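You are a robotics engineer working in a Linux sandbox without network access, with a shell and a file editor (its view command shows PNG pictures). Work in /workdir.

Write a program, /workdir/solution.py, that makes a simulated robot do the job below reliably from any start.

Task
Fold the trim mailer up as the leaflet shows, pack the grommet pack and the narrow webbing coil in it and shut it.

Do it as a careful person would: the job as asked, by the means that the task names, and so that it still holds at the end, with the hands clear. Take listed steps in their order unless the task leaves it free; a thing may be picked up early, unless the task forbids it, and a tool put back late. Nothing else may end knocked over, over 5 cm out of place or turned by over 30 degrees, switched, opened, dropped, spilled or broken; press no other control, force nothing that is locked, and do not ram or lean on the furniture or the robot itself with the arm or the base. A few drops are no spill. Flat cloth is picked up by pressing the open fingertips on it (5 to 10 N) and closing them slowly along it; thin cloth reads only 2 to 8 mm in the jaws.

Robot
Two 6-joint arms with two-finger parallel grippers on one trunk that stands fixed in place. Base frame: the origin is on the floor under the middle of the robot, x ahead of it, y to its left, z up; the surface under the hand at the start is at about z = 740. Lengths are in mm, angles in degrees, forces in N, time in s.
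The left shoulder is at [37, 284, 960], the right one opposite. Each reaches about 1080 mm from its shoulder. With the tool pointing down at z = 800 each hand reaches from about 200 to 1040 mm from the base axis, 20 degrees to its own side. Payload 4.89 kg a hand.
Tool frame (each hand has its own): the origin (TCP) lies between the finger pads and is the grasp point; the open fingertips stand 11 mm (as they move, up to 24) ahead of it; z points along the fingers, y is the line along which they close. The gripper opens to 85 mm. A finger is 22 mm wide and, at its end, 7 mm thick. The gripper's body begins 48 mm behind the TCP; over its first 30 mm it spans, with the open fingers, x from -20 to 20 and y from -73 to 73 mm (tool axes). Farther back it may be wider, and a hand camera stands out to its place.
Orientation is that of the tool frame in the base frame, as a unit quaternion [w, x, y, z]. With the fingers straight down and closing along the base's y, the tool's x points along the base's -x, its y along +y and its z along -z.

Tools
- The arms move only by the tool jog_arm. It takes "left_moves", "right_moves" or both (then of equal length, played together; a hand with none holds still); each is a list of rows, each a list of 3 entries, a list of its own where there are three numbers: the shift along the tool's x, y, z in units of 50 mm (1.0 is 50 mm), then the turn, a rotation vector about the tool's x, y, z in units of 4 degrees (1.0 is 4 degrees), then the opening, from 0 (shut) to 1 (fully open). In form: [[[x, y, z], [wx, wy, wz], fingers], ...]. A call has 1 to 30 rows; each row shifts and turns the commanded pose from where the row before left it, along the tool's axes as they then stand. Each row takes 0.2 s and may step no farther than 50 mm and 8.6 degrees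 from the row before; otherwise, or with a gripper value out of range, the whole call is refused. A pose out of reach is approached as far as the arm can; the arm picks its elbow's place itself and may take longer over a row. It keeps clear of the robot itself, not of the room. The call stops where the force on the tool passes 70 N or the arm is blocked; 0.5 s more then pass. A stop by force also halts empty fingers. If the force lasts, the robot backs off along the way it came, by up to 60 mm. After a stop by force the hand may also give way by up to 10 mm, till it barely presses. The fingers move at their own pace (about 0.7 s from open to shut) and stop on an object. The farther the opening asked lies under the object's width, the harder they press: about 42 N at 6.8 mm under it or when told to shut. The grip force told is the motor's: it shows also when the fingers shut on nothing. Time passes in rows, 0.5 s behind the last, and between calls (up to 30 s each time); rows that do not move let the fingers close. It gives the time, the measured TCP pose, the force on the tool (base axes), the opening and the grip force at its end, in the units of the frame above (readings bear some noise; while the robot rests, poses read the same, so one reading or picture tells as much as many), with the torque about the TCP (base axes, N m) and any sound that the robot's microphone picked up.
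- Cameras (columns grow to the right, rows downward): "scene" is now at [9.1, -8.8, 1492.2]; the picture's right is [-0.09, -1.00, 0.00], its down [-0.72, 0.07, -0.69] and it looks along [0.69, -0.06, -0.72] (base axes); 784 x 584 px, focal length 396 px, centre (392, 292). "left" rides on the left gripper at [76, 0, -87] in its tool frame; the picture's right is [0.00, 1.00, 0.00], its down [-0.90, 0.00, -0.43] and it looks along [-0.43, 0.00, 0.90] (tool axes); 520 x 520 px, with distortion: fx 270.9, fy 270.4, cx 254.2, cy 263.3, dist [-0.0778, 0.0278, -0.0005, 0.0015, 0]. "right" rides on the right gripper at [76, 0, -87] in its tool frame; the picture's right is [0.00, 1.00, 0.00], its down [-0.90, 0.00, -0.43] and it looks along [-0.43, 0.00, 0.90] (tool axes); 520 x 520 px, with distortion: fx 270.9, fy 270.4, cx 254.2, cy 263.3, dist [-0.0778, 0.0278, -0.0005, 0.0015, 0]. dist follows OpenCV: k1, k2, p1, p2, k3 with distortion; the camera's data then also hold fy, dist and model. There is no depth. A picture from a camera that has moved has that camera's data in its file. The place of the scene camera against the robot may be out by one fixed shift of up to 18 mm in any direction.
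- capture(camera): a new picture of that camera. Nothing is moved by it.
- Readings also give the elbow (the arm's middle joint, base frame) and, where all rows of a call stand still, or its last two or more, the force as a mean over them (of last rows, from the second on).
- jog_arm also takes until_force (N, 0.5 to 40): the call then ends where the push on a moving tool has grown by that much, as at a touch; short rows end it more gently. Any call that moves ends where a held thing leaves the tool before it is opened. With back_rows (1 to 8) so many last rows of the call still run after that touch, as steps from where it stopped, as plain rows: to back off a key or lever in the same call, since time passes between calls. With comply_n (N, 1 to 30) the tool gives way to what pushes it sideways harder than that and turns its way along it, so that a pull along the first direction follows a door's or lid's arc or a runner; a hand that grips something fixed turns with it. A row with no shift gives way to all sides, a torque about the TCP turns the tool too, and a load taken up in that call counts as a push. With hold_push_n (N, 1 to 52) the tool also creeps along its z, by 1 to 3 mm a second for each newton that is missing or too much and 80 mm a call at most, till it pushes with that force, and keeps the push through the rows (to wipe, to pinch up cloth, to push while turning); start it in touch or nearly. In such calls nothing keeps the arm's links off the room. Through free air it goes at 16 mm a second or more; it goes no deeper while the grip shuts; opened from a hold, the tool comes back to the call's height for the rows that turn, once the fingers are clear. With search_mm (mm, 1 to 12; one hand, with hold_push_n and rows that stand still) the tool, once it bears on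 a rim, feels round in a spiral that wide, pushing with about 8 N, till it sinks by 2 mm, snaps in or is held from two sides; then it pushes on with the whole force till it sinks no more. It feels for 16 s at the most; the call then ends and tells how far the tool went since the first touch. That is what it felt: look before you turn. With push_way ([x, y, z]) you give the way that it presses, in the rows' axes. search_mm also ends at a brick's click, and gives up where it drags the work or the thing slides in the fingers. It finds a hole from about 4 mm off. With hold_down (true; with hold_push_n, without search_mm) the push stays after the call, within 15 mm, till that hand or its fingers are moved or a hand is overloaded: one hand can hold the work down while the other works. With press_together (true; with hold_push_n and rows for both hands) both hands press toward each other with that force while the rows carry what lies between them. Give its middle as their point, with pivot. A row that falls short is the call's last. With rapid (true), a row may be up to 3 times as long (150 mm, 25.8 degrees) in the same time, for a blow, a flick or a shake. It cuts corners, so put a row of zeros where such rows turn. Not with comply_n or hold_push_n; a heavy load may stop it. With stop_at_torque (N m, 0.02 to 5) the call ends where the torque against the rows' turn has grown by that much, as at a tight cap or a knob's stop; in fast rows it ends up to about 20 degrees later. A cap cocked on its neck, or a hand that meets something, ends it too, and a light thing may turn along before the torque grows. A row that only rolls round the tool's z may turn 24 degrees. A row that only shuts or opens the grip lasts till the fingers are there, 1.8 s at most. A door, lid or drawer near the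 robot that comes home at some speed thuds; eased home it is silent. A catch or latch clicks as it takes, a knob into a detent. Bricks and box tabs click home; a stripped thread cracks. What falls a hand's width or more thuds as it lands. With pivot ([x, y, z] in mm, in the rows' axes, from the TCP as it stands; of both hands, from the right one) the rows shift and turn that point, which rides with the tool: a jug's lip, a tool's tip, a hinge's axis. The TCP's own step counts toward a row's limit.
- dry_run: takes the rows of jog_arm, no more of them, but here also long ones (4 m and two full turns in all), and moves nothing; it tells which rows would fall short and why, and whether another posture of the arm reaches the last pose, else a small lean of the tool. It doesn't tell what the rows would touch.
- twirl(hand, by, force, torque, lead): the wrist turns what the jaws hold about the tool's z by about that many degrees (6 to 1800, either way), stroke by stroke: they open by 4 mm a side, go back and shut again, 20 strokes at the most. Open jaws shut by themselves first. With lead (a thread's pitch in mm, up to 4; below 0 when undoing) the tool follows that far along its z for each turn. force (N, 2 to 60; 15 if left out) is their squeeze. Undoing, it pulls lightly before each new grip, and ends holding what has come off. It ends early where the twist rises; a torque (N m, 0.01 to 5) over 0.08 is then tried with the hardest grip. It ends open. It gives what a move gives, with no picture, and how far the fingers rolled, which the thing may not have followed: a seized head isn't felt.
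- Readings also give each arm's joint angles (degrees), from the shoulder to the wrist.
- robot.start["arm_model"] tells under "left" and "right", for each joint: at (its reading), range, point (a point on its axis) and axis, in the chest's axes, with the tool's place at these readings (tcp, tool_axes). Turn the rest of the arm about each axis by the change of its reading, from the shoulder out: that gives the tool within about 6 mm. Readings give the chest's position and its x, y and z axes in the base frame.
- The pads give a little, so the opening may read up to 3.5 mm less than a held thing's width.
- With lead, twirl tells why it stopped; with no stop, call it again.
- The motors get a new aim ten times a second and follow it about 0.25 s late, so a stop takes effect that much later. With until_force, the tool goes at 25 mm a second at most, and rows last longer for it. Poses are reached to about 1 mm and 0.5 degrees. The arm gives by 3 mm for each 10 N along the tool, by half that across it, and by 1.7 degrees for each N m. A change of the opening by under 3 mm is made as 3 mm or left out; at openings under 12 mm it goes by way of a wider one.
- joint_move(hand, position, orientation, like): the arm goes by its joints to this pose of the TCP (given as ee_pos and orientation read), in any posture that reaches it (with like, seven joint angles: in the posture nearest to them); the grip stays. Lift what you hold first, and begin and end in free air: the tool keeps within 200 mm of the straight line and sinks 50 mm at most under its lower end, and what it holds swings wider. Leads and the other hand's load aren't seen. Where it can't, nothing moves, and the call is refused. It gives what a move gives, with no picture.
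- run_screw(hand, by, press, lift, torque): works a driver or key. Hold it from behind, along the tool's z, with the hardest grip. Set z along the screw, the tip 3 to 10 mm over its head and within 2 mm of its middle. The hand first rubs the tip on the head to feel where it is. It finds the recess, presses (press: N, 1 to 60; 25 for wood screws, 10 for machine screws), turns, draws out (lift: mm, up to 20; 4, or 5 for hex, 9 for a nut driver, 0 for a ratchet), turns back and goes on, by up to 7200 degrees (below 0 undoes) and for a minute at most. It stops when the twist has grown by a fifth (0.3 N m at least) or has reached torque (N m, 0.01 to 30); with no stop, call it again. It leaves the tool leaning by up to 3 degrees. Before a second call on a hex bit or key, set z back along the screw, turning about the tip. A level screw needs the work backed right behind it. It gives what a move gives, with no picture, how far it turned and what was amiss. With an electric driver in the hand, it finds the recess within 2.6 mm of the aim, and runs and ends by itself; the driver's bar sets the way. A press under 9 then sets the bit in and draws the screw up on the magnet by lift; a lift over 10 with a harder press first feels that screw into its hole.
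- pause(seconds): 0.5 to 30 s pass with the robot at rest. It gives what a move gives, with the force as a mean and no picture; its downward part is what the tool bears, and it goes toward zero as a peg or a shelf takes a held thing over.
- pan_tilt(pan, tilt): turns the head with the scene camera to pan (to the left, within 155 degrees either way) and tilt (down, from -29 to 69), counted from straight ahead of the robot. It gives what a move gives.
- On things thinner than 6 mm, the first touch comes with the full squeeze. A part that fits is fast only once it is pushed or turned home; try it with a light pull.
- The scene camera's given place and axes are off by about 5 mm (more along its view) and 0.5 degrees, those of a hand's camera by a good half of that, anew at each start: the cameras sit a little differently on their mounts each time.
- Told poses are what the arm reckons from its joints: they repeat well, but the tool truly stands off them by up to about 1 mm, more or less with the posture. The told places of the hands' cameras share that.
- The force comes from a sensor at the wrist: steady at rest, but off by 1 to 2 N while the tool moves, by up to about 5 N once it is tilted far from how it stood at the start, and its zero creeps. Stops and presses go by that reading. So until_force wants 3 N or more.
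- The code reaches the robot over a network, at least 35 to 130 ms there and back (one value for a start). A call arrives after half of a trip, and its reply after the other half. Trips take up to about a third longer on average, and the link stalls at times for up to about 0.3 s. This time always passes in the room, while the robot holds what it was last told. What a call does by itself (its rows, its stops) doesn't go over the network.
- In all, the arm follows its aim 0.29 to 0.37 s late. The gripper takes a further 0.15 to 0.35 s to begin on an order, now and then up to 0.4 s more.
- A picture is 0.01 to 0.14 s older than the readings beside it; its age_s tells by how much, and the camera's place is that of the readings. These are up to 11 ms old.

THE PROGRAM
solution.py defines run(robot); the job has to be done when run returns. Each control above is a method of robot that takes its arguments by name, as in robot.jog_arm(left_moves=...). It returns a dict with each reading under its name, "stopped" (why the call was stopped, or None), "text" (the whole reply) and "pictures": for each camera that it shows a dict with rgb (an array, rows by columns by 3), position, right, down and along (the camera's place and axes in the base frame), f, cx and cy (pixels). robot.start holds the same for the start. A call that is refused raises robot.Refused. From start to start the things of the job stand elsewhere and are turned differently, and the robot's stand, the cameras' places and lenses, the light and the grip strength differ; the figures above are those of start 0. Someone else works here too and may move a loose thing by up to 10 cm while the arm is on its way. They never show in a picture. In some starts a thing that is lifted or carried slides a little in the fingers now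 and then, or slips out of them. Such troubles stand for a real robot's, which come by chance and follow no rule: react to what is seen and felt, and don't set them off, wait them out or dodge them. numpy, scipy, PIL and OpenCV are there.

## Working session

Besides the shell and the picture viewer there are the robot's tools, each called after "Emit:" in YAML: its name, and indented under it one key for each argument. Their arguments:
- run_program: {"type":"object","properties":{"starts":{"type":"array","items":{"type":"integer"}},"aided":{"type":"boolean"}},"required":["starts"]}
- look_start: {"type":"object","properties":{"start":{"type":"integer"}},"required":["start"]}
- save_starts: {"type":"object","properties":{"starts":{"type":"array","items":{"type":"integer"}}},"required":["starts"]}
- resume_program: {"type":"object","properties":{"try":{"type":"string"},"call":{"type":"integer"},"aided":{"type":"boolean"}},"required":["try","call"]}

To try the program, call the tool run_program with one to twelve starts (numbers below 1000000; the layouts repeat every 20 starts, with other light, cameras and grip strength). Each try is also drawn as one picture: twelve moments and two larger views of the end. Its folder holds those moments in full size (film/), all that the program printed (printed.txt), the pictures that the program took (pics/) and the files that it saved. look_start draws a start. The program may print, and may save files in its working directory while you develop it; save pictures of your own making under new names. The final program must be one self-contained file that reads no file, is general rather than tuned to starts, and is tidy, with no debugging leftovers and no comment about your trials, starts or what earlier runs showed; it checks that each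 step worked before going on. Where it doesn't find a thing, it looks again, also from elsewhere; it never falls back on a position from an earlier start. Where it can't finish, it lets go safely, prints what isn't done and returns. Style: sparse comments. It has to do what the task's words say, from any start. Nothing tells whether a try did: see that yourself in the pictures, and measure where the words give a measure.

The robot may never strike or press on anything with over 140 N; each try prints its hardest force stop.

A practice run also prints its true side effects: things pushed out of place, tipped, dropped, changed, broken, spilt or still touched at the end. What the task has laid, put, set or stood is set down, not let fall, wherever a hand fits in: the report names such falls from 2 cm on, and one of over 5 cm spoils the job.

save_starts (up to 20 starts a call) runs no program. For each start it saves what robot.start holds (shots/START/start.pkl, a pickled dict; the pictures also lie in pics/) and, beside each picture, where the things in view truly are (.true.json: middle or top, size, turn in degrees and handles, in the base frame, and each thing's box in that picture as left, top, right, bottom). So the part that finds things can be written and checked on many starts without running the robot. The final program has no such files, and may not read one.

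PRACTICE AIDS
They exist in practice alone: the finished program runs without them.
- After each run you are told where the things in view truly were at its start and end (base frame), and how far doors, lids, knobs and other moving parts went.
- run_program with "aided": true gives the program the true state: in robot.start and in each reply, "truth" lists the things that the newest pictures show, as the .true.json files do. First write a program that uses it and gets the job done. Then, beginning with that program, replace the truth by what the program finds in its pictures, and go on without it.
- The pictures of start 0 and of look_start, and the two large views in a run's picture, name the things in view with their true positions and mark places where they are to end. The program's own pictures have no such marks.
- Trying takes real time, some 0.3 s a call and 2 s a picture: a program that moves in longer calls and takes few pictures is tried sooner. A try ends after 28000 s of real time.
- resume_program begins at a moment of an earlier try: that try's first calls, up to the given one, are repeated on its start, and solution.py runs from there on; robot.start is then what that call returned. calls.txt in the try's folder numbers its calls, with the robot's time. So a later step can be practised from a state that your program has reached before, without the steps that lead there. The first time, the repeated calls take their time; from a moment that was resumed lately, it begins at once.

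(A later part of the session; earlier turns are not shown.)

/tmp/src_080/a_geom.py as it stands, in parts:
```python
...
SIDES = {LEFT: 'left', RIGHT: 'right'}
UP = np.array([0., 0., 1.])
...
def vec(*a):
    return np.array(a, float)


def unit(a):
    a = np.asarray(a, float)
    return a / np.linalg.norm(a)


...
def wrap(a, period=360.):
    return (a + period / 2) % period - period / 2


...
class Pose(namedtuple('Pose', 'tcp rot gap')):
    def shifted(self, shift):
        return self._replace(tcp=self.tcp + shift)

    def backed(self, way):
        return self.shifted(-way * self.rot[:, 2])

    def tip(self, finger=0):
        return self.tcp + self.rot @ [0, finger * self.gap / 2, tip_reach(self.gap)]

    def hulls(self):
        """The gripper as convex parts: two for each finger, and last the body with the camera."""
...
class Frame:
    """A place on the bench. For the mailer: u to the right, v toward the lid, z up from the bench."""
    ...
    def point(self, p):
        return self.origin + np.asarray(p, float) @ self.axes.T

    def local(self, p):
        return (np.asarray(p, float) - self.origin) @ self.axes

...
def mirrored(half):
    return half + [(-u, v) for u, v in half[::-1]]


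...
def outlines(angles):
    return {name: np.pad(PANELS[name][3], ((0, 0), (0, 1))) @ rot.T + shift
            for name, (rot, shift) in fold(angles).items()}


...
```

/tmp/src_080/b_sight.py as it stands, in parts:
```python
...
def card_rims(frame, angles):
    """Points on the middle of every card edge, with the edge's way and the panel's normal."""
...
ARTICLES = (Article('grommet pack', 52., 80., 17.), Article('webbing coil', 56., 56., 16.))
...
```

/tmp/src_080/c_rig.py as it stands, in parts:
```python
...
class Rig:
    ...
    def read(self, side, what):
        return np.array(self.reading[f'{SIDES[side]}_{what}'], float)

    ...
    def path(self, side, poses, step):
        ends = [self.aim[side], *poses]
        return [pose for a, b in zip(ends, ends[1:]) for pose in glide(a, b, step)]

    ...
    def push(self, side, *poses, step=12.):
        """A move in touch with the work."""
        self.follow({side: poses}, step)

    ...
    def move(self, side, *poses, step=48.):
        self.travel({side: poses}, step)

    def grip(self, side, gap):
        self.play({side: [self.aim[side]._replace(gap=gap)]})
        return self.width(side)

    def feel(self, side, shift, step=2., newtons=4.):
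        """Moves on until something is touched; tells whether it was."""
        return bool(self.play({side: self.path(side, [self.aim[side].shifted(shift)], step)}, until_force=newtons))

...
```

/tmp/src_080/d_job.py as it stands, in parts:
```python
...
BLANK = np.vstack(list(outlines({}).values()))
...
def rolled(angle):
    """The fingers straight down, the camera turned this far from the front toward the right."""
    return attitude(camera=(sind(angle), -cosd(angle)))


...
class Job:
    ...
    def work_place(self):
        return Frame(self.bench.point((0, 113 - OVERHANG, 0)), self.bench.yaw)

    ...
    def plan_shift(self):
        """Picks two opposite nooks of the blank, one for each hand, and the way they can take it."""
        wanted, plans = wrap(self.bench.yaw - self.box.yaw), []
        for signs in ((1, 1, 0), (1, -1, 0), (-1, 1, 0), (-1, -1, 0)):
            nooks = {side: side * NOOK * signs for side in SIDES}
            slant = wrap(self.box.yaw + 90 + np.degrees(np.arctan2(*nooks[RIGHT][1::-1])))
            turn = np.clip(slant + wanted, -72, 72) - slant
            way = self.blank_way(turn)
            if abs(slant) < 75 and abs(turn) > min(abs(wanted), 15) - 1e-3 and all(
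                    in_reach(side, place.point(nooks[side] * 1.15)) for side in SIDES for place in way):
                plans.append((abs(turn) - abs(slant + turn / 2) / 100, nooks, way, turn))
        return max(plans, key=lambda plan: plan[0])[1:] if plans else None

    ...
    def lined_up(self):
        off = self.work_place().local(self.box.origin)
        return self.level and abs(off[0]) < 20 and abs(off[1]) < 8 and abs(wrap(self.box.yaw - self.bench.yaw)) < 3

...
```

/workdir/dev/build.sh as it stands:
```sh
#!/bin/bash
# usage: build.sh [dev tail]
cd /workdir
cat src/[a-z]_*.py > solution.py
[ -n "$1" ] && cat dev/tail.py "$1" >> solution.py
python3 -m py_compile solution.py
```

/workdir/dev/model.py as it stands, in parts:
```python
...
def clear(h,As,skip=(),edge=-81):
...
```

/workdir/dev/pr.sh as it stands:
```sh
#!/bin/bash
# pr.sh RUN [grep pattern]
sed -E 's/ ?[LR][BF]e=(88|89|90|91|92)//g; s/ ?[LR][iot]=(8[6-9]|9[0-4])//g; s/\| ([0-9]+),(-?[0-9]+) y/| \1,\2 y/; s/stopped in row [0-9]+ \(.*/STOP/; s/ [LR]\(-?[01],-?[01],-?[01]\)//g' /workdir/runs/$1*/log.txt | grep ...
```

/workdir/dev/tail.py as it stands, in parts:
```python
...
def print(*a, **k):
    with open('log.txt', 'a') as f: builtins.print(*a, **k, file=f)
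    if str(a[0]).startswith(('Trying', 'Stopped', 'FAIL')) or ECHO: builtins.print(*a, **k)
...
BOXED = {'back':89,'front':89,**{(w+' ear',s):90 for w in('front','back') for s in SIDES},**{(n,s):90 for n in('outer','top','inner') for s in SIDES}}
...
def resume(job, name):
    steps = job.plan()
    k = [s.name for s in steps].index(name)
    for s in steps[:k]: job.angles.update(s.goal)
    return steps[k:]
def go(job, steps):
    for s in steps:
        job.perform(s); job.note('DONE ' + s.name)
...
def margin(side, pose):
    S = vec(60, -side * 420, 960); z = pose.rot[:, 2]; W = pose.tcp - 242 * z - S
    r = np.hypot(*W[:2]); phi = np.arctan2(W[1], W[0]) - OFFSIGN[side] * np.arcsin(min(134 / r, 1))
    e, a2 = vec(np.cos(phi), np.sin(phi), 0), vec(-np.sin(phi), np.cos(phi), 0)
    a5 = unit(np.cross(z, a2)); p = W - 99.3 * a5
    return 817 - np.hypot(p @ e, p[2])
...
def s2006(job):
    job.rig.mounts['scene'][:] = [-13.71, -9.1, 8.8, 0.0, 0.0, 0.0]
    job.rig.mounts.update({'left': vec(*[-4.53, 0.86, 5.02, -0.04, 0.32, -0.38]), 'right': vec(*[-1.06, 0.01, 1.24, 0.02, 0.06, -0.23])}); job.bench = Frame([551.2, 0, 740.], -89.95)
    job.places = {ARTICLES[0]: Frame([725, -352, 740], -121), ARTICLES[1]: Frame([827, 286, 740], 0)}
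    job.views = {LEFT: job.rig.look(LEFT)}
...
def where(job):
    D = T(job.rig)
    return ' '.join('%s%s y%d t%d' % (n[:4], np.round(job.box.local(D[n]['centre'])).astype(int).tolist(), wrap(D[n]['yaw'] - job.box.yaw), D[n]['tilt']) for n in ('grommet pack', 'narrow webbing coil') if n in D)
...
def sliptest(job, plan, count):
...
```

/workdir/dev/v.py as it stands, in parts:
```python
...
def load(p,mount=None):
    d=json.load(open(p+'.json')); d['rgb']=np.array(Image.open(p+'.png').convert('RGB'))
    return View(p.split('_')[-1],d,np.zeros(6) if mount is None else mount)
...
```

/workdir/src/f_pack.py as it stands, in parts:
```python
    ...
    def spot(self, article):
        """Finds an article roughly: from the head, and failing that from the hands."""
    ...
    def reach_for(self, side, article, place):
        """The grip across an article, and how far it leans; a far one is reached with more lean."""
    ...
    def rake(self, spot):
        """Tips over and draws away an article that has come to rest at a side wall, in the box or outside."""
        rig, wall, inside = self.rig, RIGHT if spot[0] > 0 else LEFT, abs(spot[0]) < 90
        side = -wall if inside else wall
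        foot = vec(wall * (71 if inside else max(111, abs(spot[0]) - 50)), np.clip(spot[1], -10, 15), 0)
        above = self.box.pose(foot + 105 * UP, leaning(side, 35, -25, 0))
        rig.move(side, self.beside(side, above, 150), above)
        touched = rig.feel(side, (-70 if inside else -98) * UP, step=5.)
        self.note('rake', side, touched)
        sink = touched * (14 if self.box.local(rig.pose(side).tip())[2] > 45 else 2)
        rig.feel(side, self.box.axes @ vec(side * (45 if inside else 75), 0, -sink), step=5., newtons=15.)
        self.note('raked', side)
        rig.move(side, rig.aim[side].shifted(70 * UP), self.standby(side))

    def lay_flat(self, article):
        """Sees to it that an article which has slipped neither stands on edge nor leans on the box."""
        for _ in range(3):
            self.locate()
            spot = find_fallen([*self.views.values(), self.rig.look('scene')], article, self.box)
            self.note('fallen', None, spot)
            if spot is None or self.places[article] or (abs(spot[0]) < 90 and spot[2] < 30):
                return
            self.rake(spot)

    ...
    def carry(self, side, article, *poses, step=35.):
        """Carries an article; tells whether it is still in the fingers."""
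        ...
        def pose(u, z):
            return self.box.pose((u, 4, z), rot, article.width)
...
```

Emit:
resume_program:
  try: "080_start3010"
  call: 134
  aided: true

```text
start 3010: the program ran to its end; ended at 259 s after 0 calls; force stops 0; side effects: to box is still touched; to box left side is still touched; to box left inner is still touched; picture: runs/081_start3010/film.png
truly, at the start (base frame, mm): trim mailer middle [726.0, 7.0, 741.0], turned -100.0 degrees; grommet pack middle [918.0, -275.0, 748.0], turned -109.0 degrees; trim mailer inside top [730.0, 6.0, 743.0], turned -100.0 degrees; narrow webbing coil middle [861.0, 225.0, 748.0], turned -125.0 degrees; trim mailer left front ear middle [662.0, 134.0, 741.0], turned to -0.0 degrees (shut 90.0, open 0.0); trim mailer left inner wall middle [757.0, 191.0, 741.0], turned to 0.0 degrees (shut 90.0, open 0.0); trim mailer left wall top middle [752.0, 159.0, 741.0], turned to 0.0 degrees (shut 90.0, open 0.0); trim mailer left outer wall middle [746.0, 128.0, 741.0], turned to -0.0 degrees (shut 90.0, open 0.0); trim mailer right front ear middle [624.0, -92.0, 741.0], turned to -0.0 degrees (shut 90.0, open 0.0); trim mailer right inner wall middle [695.0, -177.0, 741.0], turned to 0.0 degrees (shut 90.0, open 0.0); trim mailer front wall middle [642.0, 21.0, 741.0], turned to 0.0 degrees (shut 90.0, open 0.0); trim mailer right wall top middle [700.0, -146.0, 741.0], turned to 0.0 degrees (shut 90.0, open 0.0); trim mailer right outer wall middle [705.0, -114.0, 741.0], turned to -0.0 degrees (shut 90.0, open 0.0); trim mailer left back ear middle [828.0, 106.0, 741.0], turned to 0.0 degrees (shut 90.0, open 0.0); trim mailer right back ear middle [790.0, -120.0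, 741.0], turned to 0.0 degrees (shut 90.0, open 0.0); trim mailer back wall middle [810.0, -8.0, 741.0], turned to -0.0 degrees (shut 90.0, open 0.0)
truly, at the end (base frame, mm): trim mailer middle [592.0, 2.0, 741.0], turned -89.0 degrees; grommet pack middle [918.0, -275.0, 748.0], turned -109.0 degrees; trim mailer inside top [596.0, 3.0, 743.0], turned -89.0 degrees; narrow webbing coil middle [861.0, 225.0, 748.0], turned -125.0 degrees; trim mailer left wall top middle [590.0, 92.0, 801.0], turned to 70.1 degrees (shut 90.0, open 0.0); trim mailer left inner wall middle [590.0, 85.0, 773.0], turned to 102.7 degrees (shut 90.0, open 0.0); trim mailer left outer wall middle [590.0, 95.0, 771.0], turned to 90.6 degrees (shut 90.0, open 0.0); trim mailer left front ear middle [555.0, 91.0, 772.0], turned to 92.2 degrees (shut 90.0, open 0.0); trim mailer left back ear middle [624.0, 92.0, 772.0], turned to 92.2 degrees (shut 90.0, open 0.0); trim mailer back wall middle [651.0, 4.0, 770.0], turned to 83.9 degrees (shut 90.0, open 0.0); trim mailer front wall middle [532.0, 1.0, 770.0], turned to 83.9 degrees (shut 90.0, open 0.0); trim mailer right back ear middle [629.0, -88.0, 772.0], turned to 87.8 degrees (shut 90.0, open 0.0); trim mailer right front ear middle [559.0, -88.0, 772.0], turned to 90.3 degrees (shut 90.0, open 0.0); trim mailer left lid wing middle [658.0, 107.0, 855.0], turned to 0.0 degrees (shut 90.0, open 0.0); trim mailer lid middle [660.0, 4.0, 854.0], turned to 0.3 degrees (shut 90.0, open 0.0); trim mailer right outer wall middle [595.0, -120.0, 741.0], turned to 0.0 degrees (shut 90.0, open 0.0)
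truly, parts that move: trim mailer left front ear turns from 90 (shut) to 0 (open) degrees: -0 at the start, -9.1 to 159.7 on the way, 92.2 at the end; trim mailer left inner wall turns from 90 (shut) to 0 (open) degrees: 0 at the start, 0 to 102.7 on the way, 102.7 at the end; trim mailer left wall top turns from 90 (shut) to 0 (open) degrees: 0 at the start, 0 to 90.2 on the way, 70.1 at the end; trim mailer left outer wall turns from 90 (shut) to 0 (open) degrees: -0 at the start, -0 to 90.6 on the way, 90.6 at the end; trim mailer right front ear turns from 90 (shut) to 0 (open) degrees: -0 at the start, -9.1 to 158.4 on the way, 90.3 at the end; trim mailer right inner wall turns from 90 (shut) to 0 (open) degrees: 0 at the start, 0 to 0 on the way, 0 at the end; trim mailer front wall turns from 90 (shut) to 0 (open) degrees: 0 at the start, -2.9 to 139.2 on the way, 83.9 at the end; trim mailer right wall top turns from 90 (shut) to 0 (open) degrees: 0 at the start, 0 to 0.1 on the way, 0 at the end
time_s: 259.3
left_ee_pos: [584.6, 89.3, 789.3]
left_orientation: [0.002, -0.01, 1.0, 0.017]
left_wrist_force: [-1.3, 5.7, 3.7]
left_moment: [-0.41, -0.06, 0.07]
left_width: 14.4
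left_gripper_force: 20.8
left_joint angles: [20.5, 33.9, 0.0, 101.9, 135.2, 92.0, 21.6]
left_elbow: [279.9, 330.2, 1313.0]
right_ee_pos: [595.1, -9.6, 768.4]
right_orientation: [0.202, -0.362, 0.903, 0.113]
right_wrist_force: [-2.0, -2.8, 30.3]
right_still pressing with: 31.2
right_moment: [0.1, 0.01, 0.06]
right_width: 0.0
right_gripper_force: 31.6
right_joint angles: [21.3, 39.7, 0.0, 111.2, 174.5, 77.1, -19.7]
right_elbow: [311.1, -315.1, 1287.0]
left joints allow a turn about the tool's z of: [190.0, -150.0]
chest position: [-0.7, 0.1, 960.0]
chest axes: [[1.0, 0.0, 0.0008], [0.0, 1.0, -0.0001], [-0.0008, 0.0001, 1.0]]
head pan, tilt: [0.1, 46.0]
259.3 start      o90.6 t70.2 i102.6 sum263.4 B83.9 F83.9 e92/92 w14.4 [-5.7 -1.2  3.7] [-88.2  -5.8  24.8] clicks 0 
259.3 x | B=84 F=84 LBe=92 LFe=92 Li=103 Lo=91 Lt=70 RBe=88 RFe=90 | 592,2 y-89 | L(-6,-1,4) R(3,-2,30) [3.3 9.9 6.8]
```

```bash
cd /workdir && python3 - <<'P'
import json,glob
for s in range(20):
    fs=glob.glob(f'shots/{s}/pics/*scene.true.json')
    if not fs: print(s,'none'); continue
    d=json.load(open(fs[0])); d=d if isinstance(d,list) else d.get('things',d)
    D={t['name']:t for t in d}
    print(s,' '.join('%s %s y%d'%(n[:6],[int(a) for a in (D[n].get('centre') or D[n].get('top'))[:2]],D[n].get('yaw',0)) for n in D if not n.startswith('trim mailer ')))
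P
```

```text
0 trim m [695, -43] y-82 gromme [831, -257] y-155 narrow [815, 198] y-17
1 trim m [669, -23] y-100 gromme [828, -299] y153 narrow [876, 176] y48
2 trim m [691, -113] y-114 gromme [938, -340] y178 narrow [795, 179] y158
3 trim m [705, -85] y-101 gromme [851, -490] y-106 narrow [878, 192] y-110
4 trim m [796, 55] y159 gromme [925, -329] y6 narrow [871, 224] y-90
5 trim m [690, 30] y-90 gromme [751, -246] y20 narrow [818, 324] y-70
6 trim m [683, 57] y-96 gromme [725, -352] y-121 narrow [827, 286] y138
7 trim m [709, 98] y-57 gromme [955, -186] y-112 narrow [813, 382] y9
8 trim m [717, -42] y-105 gromme [783, -232] y-83 narrow [910, 322] y166
9 trim m [756, 97] y140 gromme [970, -309] y-40 narrow [902, 260] y-57
10 trim m [726, 7] y-100 gromme [918, -275] y-109 narrow [861, 225] y-125
11 trim m [736, 57] y-89 gromme [856, -204] y-73 narrow [979, 309] y103
12 trim m [722, -8] y-57 gromme [784, -384] y83 narrow [818, 298] y-154
13 trim m [699, -1] y-63 gromme [839, -225] y83 narrow [708, 278] y-68
14 trim m [727, -114] y-76 gromme [850, -407] y66 narrow [818, 207] y129
15 trim m [809, -31] y98 gromme [773, -346] y-116 narrow [906, 212] y126
16 trim m [715, 60] y-92 gromme [916, -247] y18 narrow [916, 291] y93
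17 trim m [768, 76] y153 gromme [940, -302] y87 narrow [829, 324] y-113
18 trim m [781, 3] y156 gromme [931, -197] y-61 narrow [926, 150] y-36
19 trim m [763, -52] y34 gromme [852, -241] y45 narrow [667, 276] y125
```

```bash
cd /workdir && cat src/[a-z]_*.py dev/tail.py > /tmp/sol_dev.py && cat > dev/t23.py <<'P'
import sys; sys.path.insert(0,'/tmp')
import sol_dev as S, numpy as np, builtins
from sol_dev import *
print=builtins.print
rng=np.random.default_rng(0)
class J(Job):
    def __init__(s): s.angles={}; s.level={1:740}; s.bench=Frame([553,0,740],-90); s.places={}
res=[]; bad=[]
for k in range(1500):
    j=J(); j.box=Frame([rng.uniform(660,840),rng.uniform(-140,130),740],rng.uniform(-180,180)); b0=j.box
    pts=j.box.point(BLANK)
    if pts[:,0].min()<520 or pts[:,0].max()>1010: continue
    n=0; draws=0; worst=999
    while not j.lined_up() and n<14:
        n+=1; plan=j.plan_shift()
        if plan:
            nooks,way,turn=plan
            quarter=round(wrap(j.bench.yaw-j.box.yaw-turn/2)/90)
            half=vec(11,7,0) if quarter%2 else vec(7,11,0)
            for side in SIDES:
                for place,z,pl in [(way[0],70,8)]+[(w,0,1.5) for w in way]+[(way[-1],40,4)]:
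                    p=place.pose(nooks[side]+np.sign(nooks[side])*(half+pl)+z*UP,rolled(90*quarter))
                    worst=min(worst,margin(side,p))
            j.box=way[-1]
        else:
            draws+=1
            w=j.work_place().origin-j.box.origin; pull=unit(w)*min(1.5*np.linalg.norm(w),110)
            j.box=Frame(j.box.origin+.6*pull,j.box.yaw)
    res.append((n,draws,worst))
    if n>=6 or worst<5: bad.append((b0.origin[:2].round(),round(b0.yaw),n,draws,round(worst)))
res=np.array(res); print(len(res),np.bincount(res[:,0].astype(int)),np.bincount(res[:,1].astype(int)),np.percentile(res[:,2],[0,1,10,50]))
for b in bad[:15]: print(b)
print(len(bad))
j=J(); j.box=Frame([650,0,740],-90)
for art,side in ((ARTICLES[0],1),(ARTICLES[1],-1)):
    for x in (600,700,900,950,1000,1050):
        print(art.name[:4],x,[round(min(margin(side,j.reach_for(side,art,Frame([x,-side*y,740],a))[0].backed(b)) for a in range(0,180,15) for b in (0,100))) for y in (100,150,200,300,400,500,600)])
P
python3 dev/t23.py
```

```text
499 [  0 218 199  66   5   0   0   0   0   0   0   0   0   0  11] [375  84  28   1   0   0   0   0   0   0   0   0   0   0  11] [32.6 41.5 53.9 80.5]
(array([764., -88.]), 9, 14, 14, 999)
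(array([764., -88.]), 171, 14, 14, 999)
(array([744.,  84.]), 9, 14, 14, 999)
(array([792.,  13.]), 172, 14, 14, 999)
(array([765., -86.]), 169, 14, 14, 999)
(array([744., -42.]), 9, 14, 14, 999)
(array([742.,  61.]), 10, 14, 14, 999)
(array([780.,  15.]), 9, 14, 14, 999)
(array([ 769., -127.]), 170, 14, 14, 999)
(array([787., -14.]), 11, 14, 14, 999)
(array([758., 102.]), 10, 14, 14, 999)
11
grom 600 [274, 307, 330, 354, 360, 365, 341]
grom 700 [198, 224, 233, 263, 264, 272, 242]
grom 900 [50, 47, 47, 73, 68, 75, 53]
grom 950 [29, 33, 37, 54, 43, 51, 44]
grom 1000 [-3, 8, 13, 30, 27, 29, 22]
grom 1050 [-52, -41, -28, -5, -3, -5, -15]
webb 600 [382, 406, 428, 459, 472, 467, 442]
webb 700 [291, 313, 331, 357, 369, 364, 343]
webb 900 [123, 132, 140, 156, 164, 161, 145]
webb 950 [95, 105, 113, 123, 128, 126, 118]
webb 1000 [60, 74, 82, 94, 98, 96, 88]
webb 1050 [12, 26, 38, 55, 62, 59, 46]
```

```bash
cd /workdir && sed -i 's/abs(turn) > min(abs(wanted), 15) - 1e-3/abs(turn) > min(abs(wanted), 8) - 1e-3/' src/d_job.py && cat src/[a-z]_*.py dev/tail.py > /tmp/sol_dev.py && python3 - <<'P'
s=open('/workdir/dev/t23.py').read()
s=s.replace('range(1500)','range(9000)').replace("j.box=way[-1]","j.box=Frame(way[-1].origin+[*rng.normal(0,2,2),0],way[-1].yaw+rng.normal(0,1))").replace("j.box=Frame(j.box.origin+.6*pull,j.box.yaw)","j.box=Frame(j.box.origin+rng.uniform(.4,.9)*pull,j.box.yaw+rng.normal(0,6))").replace("pts[:,0].min()<520 or pts[:,0].max()>1010","pts[:,0].min()<500 or pts[:,0].max()>1040").replace("n>=6","n>=7")
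s=s[:s.index("j=J(); j.box=Frame([650")]
open('/workdir/dev/t23.py','w').write(s)
P
python3 dev/t23.py
```

```text
4999 [   0 1963 2054  831  145    6] [3433 1150  393   23] [27.9 43.8 53.9 65.3]
0
```

```bash
cd /workdir; grep -hE "^(Trying|Stopped)" runs/0{5[6-9],6[01],80}_*/printed.txt | cut -c1-120 | sort | uniq -c; grep -lE "no longer" runs/*/printed.txt runs/*/log.txt; for r in 059 061 080; do for d in runs/${r}_*; do echo -n "${d##*start}:$(tail -1 $d/calls.txt | cut -d' ' -f2) "; done; echo; done
```

```text
      1 Stopped: the mailer was not seen in a shape that it could have. Not done: pack the webbing coil, fold the left wing, fol
      1 Stopped: the mailer was not seen in a shape that it could have. Not done: shut the lid.
      1 Trying to roll the left wall: stopped in row 1 (right hand): the force on the tool passed its limit at 70 N (the reading
      2 Trying to roll the left wall: the left hand did not get where it was sent.
      1 Trying to shut the lid: stopped in row 6 (left hand): the force on the tool passed its limit at 70 N (the readings are f
runs/067_start2006/printed.txt
runs/067_start2006/log.txt
1010:511.1 1011:544.5 1012:501.8 1013:536.6 1014:525.4 1015:630.4 1016:505.7 1017:572.7 1018:634.7 1019:632.2 
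2000:561.1 2001:520.7 2002:558.9 2003:517.0 2004:599.4 2005:541.0 2006:594.4 2007:519.4 2008:512.0 2009:575.4 
3010:582.8 3011:525.0 3012:518.7 3013:556.7 3014:594.6 3015:569.0 3016:518.3 3017:552.3 3018:637.7 3019:587.9 
```

```bash
cd /workdir && grep -lE "Stopped: the mailer was not|did not get where" runs/0{5[6-9],6[01],80}_*/printed.txt; dev/pr.sh 067 | tail -12; grep -c . runs/067_start2006/log.txt; grep -l "the mailer.*mm from\|surveyed" runs/05[6-8]*/log.txt runs/060*/log.txt | wc -l; for d in runs/05[6-8]*/ runs/060*/; do [ -f $d/log.txt ] && grep -m1 surveyed $d/log.txt | sed -E 's/.*surveyed (\[[^]]*\]) ([-0-9.]+).*/\1 \2/' | tr '\n' ' ' && echo "${d##*start}"; done | sort -t/ -k1 | head -50
```

```text
runs/056_start203/printed.txt
runs/056_start209/printed.txt
runs/061_start2006/printed.txt
316.9 top | B=83 F=83 Li=74 Lo=51 Lt=45 RBe=87 Rlidwg=4 | 588,4 y-90 | R(3,-1,32) [-88.2  -5.6  62.8]  STOP
320.8 seated 0 | B=84 F=84 LBe=93 LFe=93 Li=76 Lo=54 Lt=43 RBe=87 Rlidwg=4 | 588,4 y-90 | L(2,-1,29) R(2,-0,31) [-85.5  -5.1  61.1]  
Trying to roll the left wall: the left wall did not latch.
328.0 hover 71.2 | B=82 F=83 Li=70 Lo=51 Lt=43 RBe=87 Rlidwg=4 | 587,4 y-90 |   
Trying to roll the left wall: the mailer is no longer where it was seen.
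331.3 hover 71.9 | B=82 F=83 Li=70 Lo=51 Lt=43 RBe=87 Rlidwg=4 | 587,4 y-90 |   
Trying to roll the left wall: the mailer is no longer where it was seen.
334.9 hover 71.9 | B=82 F=83 Li=70 Lo=51 Lt=43 RBe=87 Rlidwg=4 | 587,4 y-90 |   
Trying to roll the left wall: the mailer is no longer where it was seen.
FAILURE four tries to roll the left wall were in vain
336.9 fail | B=82 F=83 Li=70 Lo=51 Lt=43 RBe=87 Rlidwg=4 | 587,4 y-90 |   
11
32
203/
[ 691.4 -112.6  740. ] -114.1 202/
[ 691.7 -112.6  740. ] -114.2 322/
[ 726.7 -113.9  740. ] -76.6 214/
[668.5 -23.2 740. ] -101.0 201/
[669.5 -22.4 740. ] -100.7 321/
[682.8  57.6 740. ] -95.3 326/
[683.1  57.1 740. ] -95.5 206/
[689.7  30.3 740. ] -90.3 205/
[691.5  29.4 740. ] -89.7 325/
[695.  -43.1 740. ] -82.1 200/
[695.3 -42.4 740. ] -81.7 320/
[698.2  -0.4 740. ] -62.6 213/
[704.4 -84.  740. ] -101.2 323/
[705.1 -84.2 740. ] -100.5 203/
[709.   97.7 740. ] -57.0 207/
[709.1  97.1 740. ] -56.7 327/
[714.5  60.2 740. ] -92.6 216/
[716.1 -42.2 740. ] -104.7 328/
[716.4 -41.2 740. ] -105.7 208/
[721.8  -7.3 740. ] -56.7 212/
[722.4  -8.6 740. ] -56.1 332/
[725.6   7.7 740. ] -100.0 210/
[734.9  57.  740. ] -89.1 211/
[755.8  98.4 740. ] 139.7 329/
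[755.9  98.8 740. ] 140.1 209/
[763.3 -52.  740. ] 34.4 219/
[768.4  76.4 740. ] 153.2 217/
[780.3   5.4 740. ] 157.3 338/
[780.9   2.8 740. ] 156.2 218/
[795.4  56.  740. ] 160.0 204/
[796.   54.2 740. ] 159.8 324/
[809.3 -30.5 740. ] 98.1 215/
```

```bash
cd /workdir && cat > dev/t24.py <<'P'
import sys; sys.path.insert(0,'/tmp')
import sol_dev as S, numpy as np, builtins
from sol_dev import *
from scipy.spatial import ConvexHull
print=builtins.print
class J(Job):
    def __init__(s): s.angles={**BOXED,'lid':0.}; s.level={1:740}; s.bench=Frame([553,0,740],-90); s.places={}; s.box=Frame([648,0,740],-90)
j=J()
pts=j.box.point(card_rims(Frame([0,0,0],0),j.angles)[0])
lid=np.array([(u,56,z) for u in range(-80,81,10) for z in range(60,221,10)]); pts=np.vstack([pts,j.box.point(lid)])
def parts(p):
    h=p.hulls()[:4]
    def box(xs,ys,zs): return p.tcp+np.array([(x,y,z) for x in xs for y in ys for z in zs])@p.rot.T
    return h+[box((-56,40),(-40,40),(-78,-220)),box((20,102),(-24,24),(-82,-122))]
def depth(p):
    best=-99
    for h in parts(p):
        e=ConvexHull(h).equations
        best=max(best,(-(pts@e[:,:3].T+e[:,3]).max(1)).max())
    return best
work=j.work_place()
shapes=[work.point(o) for o in outlines({}).values()]+[work.point([(u,v,0) for u,v in mirrored([(240,-113),(240,110),(165,205)])])]
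def room(point): return -max(cv2.pointPolygonTest(np.float32(s[:,:2]),tuple(point[:2]),True) for s in shapes)
if __name__=='__main__':
  for art,side in ((ARTICLES[0],1),(ARTICLES[1],-1)):
    print(art.name,'share of yaws that hit; * = would be set aside'); us=range(60,301,20); print('   v/u',*['%4d'%u for u in us])
    for v in range(320,-61,-30):
        row=[]
        for u in us:
            o=j.box.point((side*u,v,0)); hits=[]
            for a in (range(0,180,20) if side>0 else [0]):
                g=j.reach_for(side,art,Frame(o,a))[0]
                hits.append(max(depth(g.backed(b)) for b in (0,33,66,100))>2)
            row.append('%3d%s'%(round(9*np.mean(hits)),'*' if room(o)<art.length/2+25 else ' '))
        print('%6d'%v,*row)
P
python3 dev/t24.py
```

```text
grommet pack share of yaws that hit; * = would be set aside
   v/u   60   80  100  120  140  160  180  200  220  240  260  280  300
   320   0    0    0    0    0    0    0    0    0    0    0    0    0 
   290   0*   0*   0*   0    0    0    0    0    0    0    0    0    0 
   260   0*   0*   0*   0*   0    0    0    0    0    0    0    0    0 
   230   2*   1*   1*   0*   0*   0*   0*   0*   0    0    0    0    0 
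   200   4*   3*   3*   3*   2*   2*   0*   0*   0*   0    0    0    0 
   170   5*   5*   4*   4*   3*   3*   2*   2*   1*   0*   0    0    0 
   140   7*   7*   7*   6*   6*   5*   2*   2*   1*   1*   0*   0*   0 
   110   9*   9*   8*   7*   6*   5*   6*   3*   2*   1*   1*   0*   0*
    80   9*   9*   9*   9*   9*   6*   5*   4*   1*   1*   0*   0*   0*
    50   9*   9*   9*   9*   9*   4*   2*   3*   0*   0*   0*   0*   0*
    20   6*   4*   5*   5*   5*   4*   1*   1*   0*   0*   0*   0*   0*
   -10   7*   6*   5*   4*   5*   4*   0*   0*   0*   0*   0*   0*   0*
   -40   5*   4*   3*   3*   4*   3*   0*   0*   0*   0*   0*   0*   0*
webbing coil share of yaws that hit; * = would be set aside
   v/u   60   80  100  120  140  160  180  200  220  240  260  280  300
   320   0    0    0    0    0    0    0    0    0    0    0    0    0 
   290   0*   0*   0    0    0    0    0    0    0    0    0    0    0 
   260   0*   0*   0*   0*   0    0    0    0    0    0    0    0    0 
   230   0*   0*   0*   0*   0*   0*   0*   0    0    0    0    0    0 
   200   9*   9*   0*   0*   0*   0*   0*   0*   0    0    0    0    0 
   170   9*   9*   9*   0*   0*   0*   0*   0*   0*   0*   0    0    0 
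   140   9*   9*   9*   9*   9*   9*   0*   0*   0*   0*   0*   0    0 
   110   9*   9*   9*   9*   9*   9*   9*   0*   0*   0*   0*   0*   0 
    80   9*   9*   9*   9*   9*   9*   0*   0*   0*   0*   0*   0*   0 
    50   9*   9*   9*   9*   9*   9*   0*   0*   0*   0*   0*   0*   0 
    20   0*   0*   0*   9*   9*   0*   0*   0*   0*   0*   0*   0*   0 
   -10   9*   9*   9*   9*   9*   0*   0*   0*   0*   0*   0*   0*   0 
   -40   0*   0*   0*   0*   0*   0*   0*   0*   0*   0*   0*   0*   0 
```

```bash
cd /workdir && python3 - <<'P'
p='src/f_pack.py'; s=open(p).read()
old=s[s.index("        touched = rig.feel(side, (-70 if inside"):s.index("        self.note('raked', side)")]
new='''        touched = rig.feel(side, -98 * UP, step=5.)
        self.note('rake', side, touched)
        high = self.box.local(rig.pose(side).tip())[2] > 45
        stroke, sink = (45, 14) if high else (22 if inside else 75, 2 * touched)
        rig.feel(side, self.box.axes @ vec(side * stroke, 0, -sink), step=5., newtons=15.)
'''
s=s.replace(old,new).replace("(abs(spot[0]) < 90 and spot[2] < 30)","(abs(spot[0]) < 48 and spot[2] < 30)")
s=s.replace('"""Sees to it that an article which has slipped neither stands on edge nor leans on the box."""','"""Sees to it that an article which has slipped lies flat and clear of the side walls."""')
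open(p,'w').write(s)
P
cat > dev/e1.py <<'P'
@guarded
def run(job, rig):
    real = job.deliver
    def deliver(side, article, *poses):
        if not todo: return real(side, article, *poses)
        u = todo.pop(0)
        last = poses[-1]
        job.carry(side, article, *poses[:-1], last, step=36.)
        rig.feel(side, -45 * UP, step=3.)
        rig.push(side, rig.aim[side].shifted(2 * UP + job.box.axes @ vec(side * (u - 37), 0, 0)))
        rig.grip(side, article.width + 6); rig.move(side, rig.aim[side].backed(30), rig.aim[side].backed(30).shifted(75 * UP))
        job.places[article] = None
        print('LEFT at', where(job))
        return False
    todo = [54, 52]
    job.deliver = deliver
    sliptest(job, [], 2)
P
dev/build.sh dev/e1.py
```

```text
(no output)
```

Emit:
resume_program:
  try: "073_start2006"
  call: 237
  aided: true

```text
start 2006: the program ran to its end; ended at 479 s after 62 calls; force stops 0; side effects: none; picture: runs/082_start2006/film.png
truly, at the start (base frame, mm): trim mailer middle [683.0, 57.0, 741.0], turned -96.0 degrees; grommet pack middle [725.0, -352.0, 748.0], turned -121.0 degrees; trim mailer inside top [687.0, 57.0, 743.0], turned -96.0 degrees; narrow webbing coil middle [827.0, 286.0, 748.0], turned 138.0 degrees; trim mailer left inner wall middle [702.0, 243.0, 741.0], turned to 0.0 degrees (shut 90.0, open 0.0); trim mailer left wall top middle [699.0, 211.0, 741.0], turned to 0.0 degrees (shut 90.0, open 0.0); trim mailer left outer wall middle [695.0, 179.0, 741.0], turned to -0.0 degrees (shut 90.0, open 0.0); trim mailer left back ear middle [778.0, 163.0, 741.0], turned to 0.0 degrees (shut 90.0, open 0.0); trim mailer left front ear middle [611.0, 180.0, 741.0], turned to -0.0 degrees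 (shut 90.0, open 0.0); trim mailer right front ear middle [588.0, -49.0, 741.0], turned to -0.0 degrees (shut 90.0, open 0.0); trim mailer right inner wall middle [665.0, -129.0, 741.0], turned to 0.0 degrees (shut 90.0, open 0.0); trim mailer right wall top middle [668.0, -97.0, 741.0], turned to 0.0 degrees (shut 90.0, open 0.0); trim mailer left lid wing middle [863.0, 143.0, 741.0], turned to 0.0 degrees (shut 90.0, open 0.0); trim mailer right outer wall middle [671.0, -65.0, 741.0], turned to -0.0 degrees (shut 90.0, open 0.0); trim mailer back wall middle [768.0, 48.0, 741.0], turned to -0.0 degrees (shut 90.0, open 0.0); trim mailer front wall middle [598.0, 65.0, 741.0], turned to 0.0 degrees (shut 90.0, open 0.0)
truly, at the end (base frame, mm): trim mailer middle [643.0, 20.0, 741.0], turned -90.0 degrees; grommet pack middle [646.0, -30.0, 751.0], turned -90.0 degrees; trim mailer inside top [647.0, 20.0, 743.0], turned -90.0 degrees; narrow webbing coil middle [647.0, 65.0, 751.0], turned 148.0 degrees; trim mailer left lid wing middle [700.0, 123.0, 855.0], turned to 0.0 degrees (shut 90.0, open 0.0); trim mailer right lid wing middle [700.0, -83.0, 855.0], turned to 4.2 degrees (shut 90.0, open 0.0); trim mailer left wall top middle [643.0, 110.0, 799.0], turned to 92.4 degrees (shut 90.0, open 0.0); trim mailer right wall top middle [644.0, -71.0, 799.0], turned to 92.1 degrees (shut 90.0, open 0.0); trim mailer left outer wall middle [643.0, 113.0, 771.0], turned to 89.5 degrees (shut 90.0, open 0.0); trim mailer left inner wall middle [643.0, 106.0, 771.0], turned to 86.9 degrees (shut 90.0, open 0.0); trim mailer right outer wall middle [644.0, -74.0, 771.0], turned to 89.5 degrees (shut 90.0, open 0.0); trim mailer right inner wall middle [644.0,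 -67.0, 771.0], turned to 87.2 degrees (shut 90.0, open 0.0); trim mailer left back ear middle [675.0, 110.0, 769.0], turned to 89.5 degrees (shut 90.0, open 0.0); trim mailer right back ear middle [676.0, -70.0, 769.0], turned to 89.5 degrees (shut 90.0, open 0.0); trim mailer tuck flap middle [702.0, 20.0, 935.0], turned to -0.0 degrees (shut 90.0, open 0.0); trim mailer lid middle [701.0, 20.0, 854.0], turned to 0.2 degrees (shut 90.0, open 0.0)
truly, parts that move: trim mailer left inner wall turns from 90 (shut) to 0 (open) degrees: 0 at the start, 0 to 86.9 on the way, 86.9 at the end; trim mailer left wall top turns from 90 (shut) to 0 (open) degrees: 0 at the start, 0 to 92.5 on the way, 92.4 at the end; trim mailer left outer wall turns from 90 (shut) to 0 (open) degrees: -0 at the start, -0 to 89.5 on the way, 89.5 at the end; trim mailer left back ear turns from 90 (shut) to 0 (open) degrees: 0 at the start, 0 to 89.5 on the way, 89.5 at the end; trim mailer left front ear turns from 90 (shut) to 0 (open) degrees: -0 at the start, -0 to -0 on the way, -0 at the end; trim mailer right front ear turns from 90 (shut) to 0 (open) degrees: -0 at the start, -0 to -0 on the way, -0 at the end; trim mailer right inner wall turns from 90 (shut) to 0 (open) degrees: 0 at the start, 0 to 87.2 on the way, 87.2 at the end; trim mailer right wall top turns from 90 (shut) to 0 (open) degrees: 0 at the start, 0 to 92.1 on the way, 92.1 at the end
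LEFT at grom[59, 0, 11] y1 t0 narr[-279, 187, 8] y-132 t0
411.4 fallen [48.  0. 28.]   grom[48, 1, 11] y0 t0 narr[-287, 193, 8] y-133 t0
419.9 rake True [71.2  0.5 24.5] [-0.2 -0.5  1.6] grom[49, 1, 11] y0 t0 narr[-287, 193, 8] y-133 t0
421.6 raked [49.3 -0.4 24.8] [-1.  -2.3  4.7] grom[43, 2, 11] y0 t0 narr[-287, 193, 8] y-133 t0
424.1 fallen [48.  0. 28.]   grom[49, 2, 11] y0 t0 narr[-282, 191, 8] y-133 t0
432.5 rake True [71.4  0.2 24.6] [ 0.4 -0.3  1.5] grom[49, 2, 11] y0 t0 narr[-282, 191, 8] y-133 t0
434.2 raked [50.4 -0.3 24.8] [ 0.3 -2.7  4.2] grom[43, 2, 11] y0 t0 narr[-282, 191, 8] y-133 t0
436.8 fallen [48.  0. 28.]   grom[48, 1, 11] y0 t0 narr[-277, 189, 8] y-133 t0
445.9 rake True [71.8  0.  24.9] [ 0.3 -1.   1.3] grom[48, 1, 11] y0 t0 narr[-277, 189, 8] y-133 t0
447.5 raked [50.4 -0.4 24.6] [-0.8 -2.   5. ] grom[44, 2, 11] y0 t0 narr[-277, 189, 8] y-133 t0
450.9 packed [ 44. -16.]   grom[49, 1, 11] y0 t0 narr[-274, 187, 8] y-133 t0
450.9 DONE pack the grommet pack   grom[49, 1, 11] y0 t0 narr[-274, 187, 8] y-133 t0
LEFT at grom[39, 1, 11] y-1 t0 narr[-56, 3, 11] y-123 t0
476.6 fallen [-44.   0.  22.]   grom[49, 2, 11] y0 t0 narr[-46, 4, 11] y-122 t0
479.2 packed [-42.   1.]   grom[49, 1, 11] y0 t0 narr[-45, 4, 11] y-122 t0
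479.2 DONE pack the webbing coil   grom[49, 1, 11] y0 t0 narr[-45, 4, 11] y-122 t0
```

```bash
cd /workdir && cp /tmp/src_080/f_pack.py src/f_pack.py && diff -r /tmp/src_080 src
cat > dev/e1.py <<'P'
@guarded
def run(job, rig):
    steps = resume(job, 'shut the lid'); job.angles.update(front=88., back=88., lid=3.)
    job.box = Frame([649.6, 3.5, 740.1], -88.4); s2006(job); job.places = dict.fromkeys(ARTICLES)
    job.locate()
    real, todo = job.steering, [1]
    def steering(side, lid, tuck):
        return real(side, lid, min(tuck, 70) if todo else tuck)
    job.steering = steering
    loc = job.locate
    def locate(*a, **k):
        todo.clear(); return loc(*a, **k)
    job.locate = locate
    go(job, steps)
P
dev/build.sh dev/e1.py
```

```text
diff -r /tmp/src_080/d_job.py src/d_job.py
105c105
<             if abs(slant) < 75 and abs(turn) > min(abs(wanted), 15) - 1e-3 and all(
---
>             if abs(slant) < 75 and abs(turn) > min(abs(wanted), 8) - 1e-3 and all(
```

Emit:
resume_program:
  try: "073_start2006"
  call: 293
  aided: true

```text
start 2006: the program ran to its end; ended at 645 s after 88 calls; force stops 0; side effects: none; picture: runs/083_start2006/film.png
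truly, at the start (base frame, mm): trim mailer middle [683.0, 57.0, 741.0], turned -96.0 degrees; grommet pack middle [725.0, -352.0, 748.0], turned -121.0 degrees; trim mailer inside top [687.0, 57.0, 743.0], turned -96.0 degrees; narrow webbing coil middle [827.0, 286.0, 748.0], turned 138.0 degrees; trim mailer left inner wall middle [702.0, 243.0, 741.0], turned to 0.0 degrees (shut 90.0, open 0.0); trim mailer left wall top middle [699.0, 211.0, 741.0], turned to 0.0 degrees (shut 90.0, open 0.0); trim mailer left outer wall middle [695.0, 179.0, 741.0], turned to -0.0 degrees (shut 90.0, open 0.0); trim mailer left back ear middle [778.0, 163.0, 741.0], turned to 0.0 degrees (shut 90.0, open 0.0); trim mailer left front ear middle [611.0, 180.0, 741.0], turned to -0.0 degrees (shut 90.0, open 0.0); trim mailer right front ear middle [588.0, -49.0, 741.0], turned to -0.0 degrees (shut 90.0, open 0.0); trim mailer right inner wall middle [665.0, -129.0, 741.0], turned to 0.0 degrees (shut 90.0, open 0.0); trim mailer right wall top middle [668.0, -97.0, 741.0], turned to 0.0 degrees (shut 90.0, open 0.0); trim mailer left lid wing middle [863.0, 143.0, 741.0], turned to 0.0 degrees (shut 90.0, open 0.0); trim mailer right outer wall middle [671.0, -65.0, 741.0], turned to -0.0 degrees (shut 90.0, open 0.0); trim mailer back wall middle [768.0, 48.0, 741.0], turned to -0.0 degrees (shut 90.0, open 0.0); trim mailer front wall middle [598.0, 65.0, 741.0], turned to 0.0 degrees (shut 90.0, open 0.0)
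truly, at the end (base frame, mm): trim mailer middle [659.0, 3.0, 741.0], turned -92.0 degrees; grommet pack middle [660.0, -35.0, 751.0], turned -91.0 degrees; trim mailer inside top [663.0, 3.0, 743.0], turned -92.0 degrees; narrow webbing coil middle [664.0, 41.0, 751.0], turned 147.0 degrees; trim mailer right lid wing middle [654.0, -79.0, 814.0], turned to 88.9 degrees (shut 90.0, open 0.0); trim mailer left lid wing middle [658.0, 86.0, 814.0], turned to 88.0 degrees (shut 90.0, open 0.0); trim mailer right wall top middle [656.0, -87.0, 799.0], turned to 92.2 degrees (shut 90.0, open 0.0); trim mailer left wall top middle [661.0, 93.0, 799.0], turned to 92.1 degrees (shut 90.0, open 0.0); trim mailer right outer wall middle [656.0, -90.0, 771.0], turned to 89.5 degrees (shut 90.0, open 0.0); trim mailer left outer wall middle [661.0, 97.0, 771.0], turned to 89.5 degrees (shut 90.0, open 0.0); trim mailer left inner wall middle [661.0, 89.0, 771.0], turned to 87.1 degrees (shut 90.0, open 0.0); trim mailer tuck flap middle [599.0, 5.0, 862.0], turned to 36.3 degrees (shut 90.0, open 0.0); trim mailer lid middle [669.0, 3.0, 831.0], turned to 53.9 degrees (shut 90.0, open 0.0); trim mailer front wall middle [602.0, 5.0, 770.0], turned to 90.1 degrees (shut 90.0, open 0.0); trim mailer back wall middle [715.0, 2.0, 771.0], turned to 91.0 degrees (shut 90.0, open 0.0)
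truly, parts that move: trim mailer left inner wall turns from 90 (shut) to 0 (open) degrees: 0 at the start, 0 to 87.1 on the way, 87.1 at the end; trim mailer left wall top turns from 90 (shut) to 0 (open) degrees: 0 at the start, 0 to 92.5 on the way, 92.1 at the end; trim mailer left outer wall turns from 90 (shut) to 0 (open) degrees: -0 at the start, -0 to 89.5 on the way, 89.5 at the end; trim mailer left back ear turns from 90 (shut) to 0 (open) degrees: 0 at the start, 0 to 89.5 on the way, 89.5 at the end; trim mailer left front ear turns from 90 (shut) to 0 (open) degrees: -0 at the start, -0 to -0 on the way, -0 at the end; trim mailer right front ear turns from 90 (shut) to 0 (open) degrees: -0 at the start, -0 to -0 on the way, -0 at the end; trim mailer right inner wall turns from 90 (shut) to 0 (open) degrees: 0 at the start, 0 to 87.2 on the way, 87.1 at the end; trim mailer right wall top turns from 90 (shut) to 0 (open) degrees: 0 at the start, 0 to 92.3 on the way, 92.2 at the end
8,3 y-92 | L(-1,2,8) R(0,-2,17) [  0.1 -31.9  68.3]  
609.3 fit [657.6   2.7] -91.5 {} 243 [8.4, 13.6] | B=91 F=90 Li=87 Llidwg=88 Lo=90 Lt=92 lid=54 Ri=87 Rlidwg=89 Ro=90 Rt=92 tuck=36 | 658,3 y-92 | L(-0,-0,-1) R(0,0,0)   
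609.3 fit [657.7   2.7] -91.5 {'lid': 62, 'tuck': 75} 277 [0.0, 2.9] | B=91 F=90 Li=87 Llidwg=88 Lo=90 Lt=92 lid=54 Ri=87 Rlidwg=89 Ro=90 Rt=92 tuck=36 | 658,3 y-92 | L(-0,-0,-1) R(0,0,0)   
609.3 fit [657.7   2.7] -91.5 {'lid': 62, 'tuck': 75} 278 [0.0, 1.2] | B=91 F=90 Li=87 Llidwg=88 Lo=90 Lt=92 lid=54 Ri=87 Rlidwg=89 Ro=90 Rt=92 tuck=36 | 658,3 y-92 | L(-0,-0,-1) R(0,0,0)   
609.3 fit [657.7   2.7] -91.5 {'lid': 62, 'tuck': 75} 278 [0.0, 1.2] | B=91 F=90 Li=87 Llidwg=88 Lo=90 Lt=92 lid=54 Ri=87 Rlidwg=89 Ro=90 Rt=92 tuck=36 | 658,3 y-92 | L(-0,-0,-1) R(0,0,0)   
614.8 hover 0.0 | B=91 F=90 Li=87 Llidwg=88 Lo=90 Lt=92 lid=54 Ri=87 Rlidwg=89 Ro=90 Rt=92 tuck=36 | 658,3 y-92 | L(-0,0,1) R(0,0,0)   
620.6 held [ 0.5  1.1 -1.5] | B=91 F=90 Li=87 Llidwg=88 Lo=90 Lt=92 lid=54 Ri=87 Rlidwg=89 Ro=90 Rt=92 tuck=36 | 658,3 y-92 | L(0,0,0) R(3,-4,18) [97.7  8.3 47.1]  
631.0 steered 38.9 | B=91 F=90 Li=87 Llidwg=89 Lo=90 Lt=92 lid=85 Ri=87 Rlidwg=89 Ro=90 Rt=92 tuck=37 | 658,3 y-92 | L(1,-0,1) R(2,-3,18) [ -1.1 -19.1  76.1]  
632.7 freed | B=91 F=90 Li=87 Llidwg=89 Lo=90 Lt=92 lid=80 Ri=87 Rlidwg=89 Ro=90 Rt=92 tuck=37 | 658,3 y-92 | L(0,0,0) R(2,-3,18) [ -0.2 -31.5  73.4]  
637.5 down 0 | B=91 F=90 Li=87 Llidwg=89 Lo=90 Lt=92 lid=86 Ri=87 Rlidwg=89 Ro=90 Rt=92 tuck=36 g660,-35,751 n664,41,751 | 658,3 y-92 | L(-1,2,6) R(2,-2,17) [ -0.7 -31.9  68.9]  
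644.4 fit [658.2   3. ] -91.4 {} 244 [8.2, 15.8] | B=91 F=90 Li=87 Llidwg=88 Lo=90 Lt=92 lid=54 Ri=87 Rlidwg=89 Ro=90 Rt=92 tuck=36 | 659,3 y-92 | L(0,0,0) R(0,0,0)   
644.4 fit [658.3   3. ] -91.4 {'lid': 62, 'tuck': 74} 274 [0.0, 1.8] | B=91 F=90 Li=87 Llidwg=88 Lo=90 Lt=92 lid=54 Ri=87 Rlidwg=89 Ro=90 Rt=92 tuck=36 | 659,3 y-92 | L(0,0,0) R(0,0,0)   
644.4 fit [658.3   3. ] -91.4 {'lid': 62, 'tuck': 74} 272 [0.0, 1.8] | B=91 F=90 Li=87 Llidwg=88 Lo=90 Lt=92 lid=54 Ri=87 Rlidwg=89 Ro=90 Rt=92 tuck=36 | 659,3 y-92 | L(0,0,0) R(0,0,0)   
644.4 fit [658.3   3. ] -91.4 {'lid': 62, 'tuck': 74} 272 [0.0, 1.8] | B=91 F=90 Li=87 Llidwg=88 Lo=90 Lt=92 lid=54 Ri=87 Rlidwg=89 Ro=90 Rt=92 tuck=36 | 659,3 y-92 | L(0,0,0) R(0,0,0)   
FAILURE four tries to shut the lid were in vain
644.4 fail | B=91 F=90 Li=87 Llidwg=88 Lo=90 Lt=92 lid=54 Ri=87 Rlidwg=89 Ro=90 Rt=92 tuck=36 | 659,3 y-92 | L(0,0,0) R(0,0,0)
```

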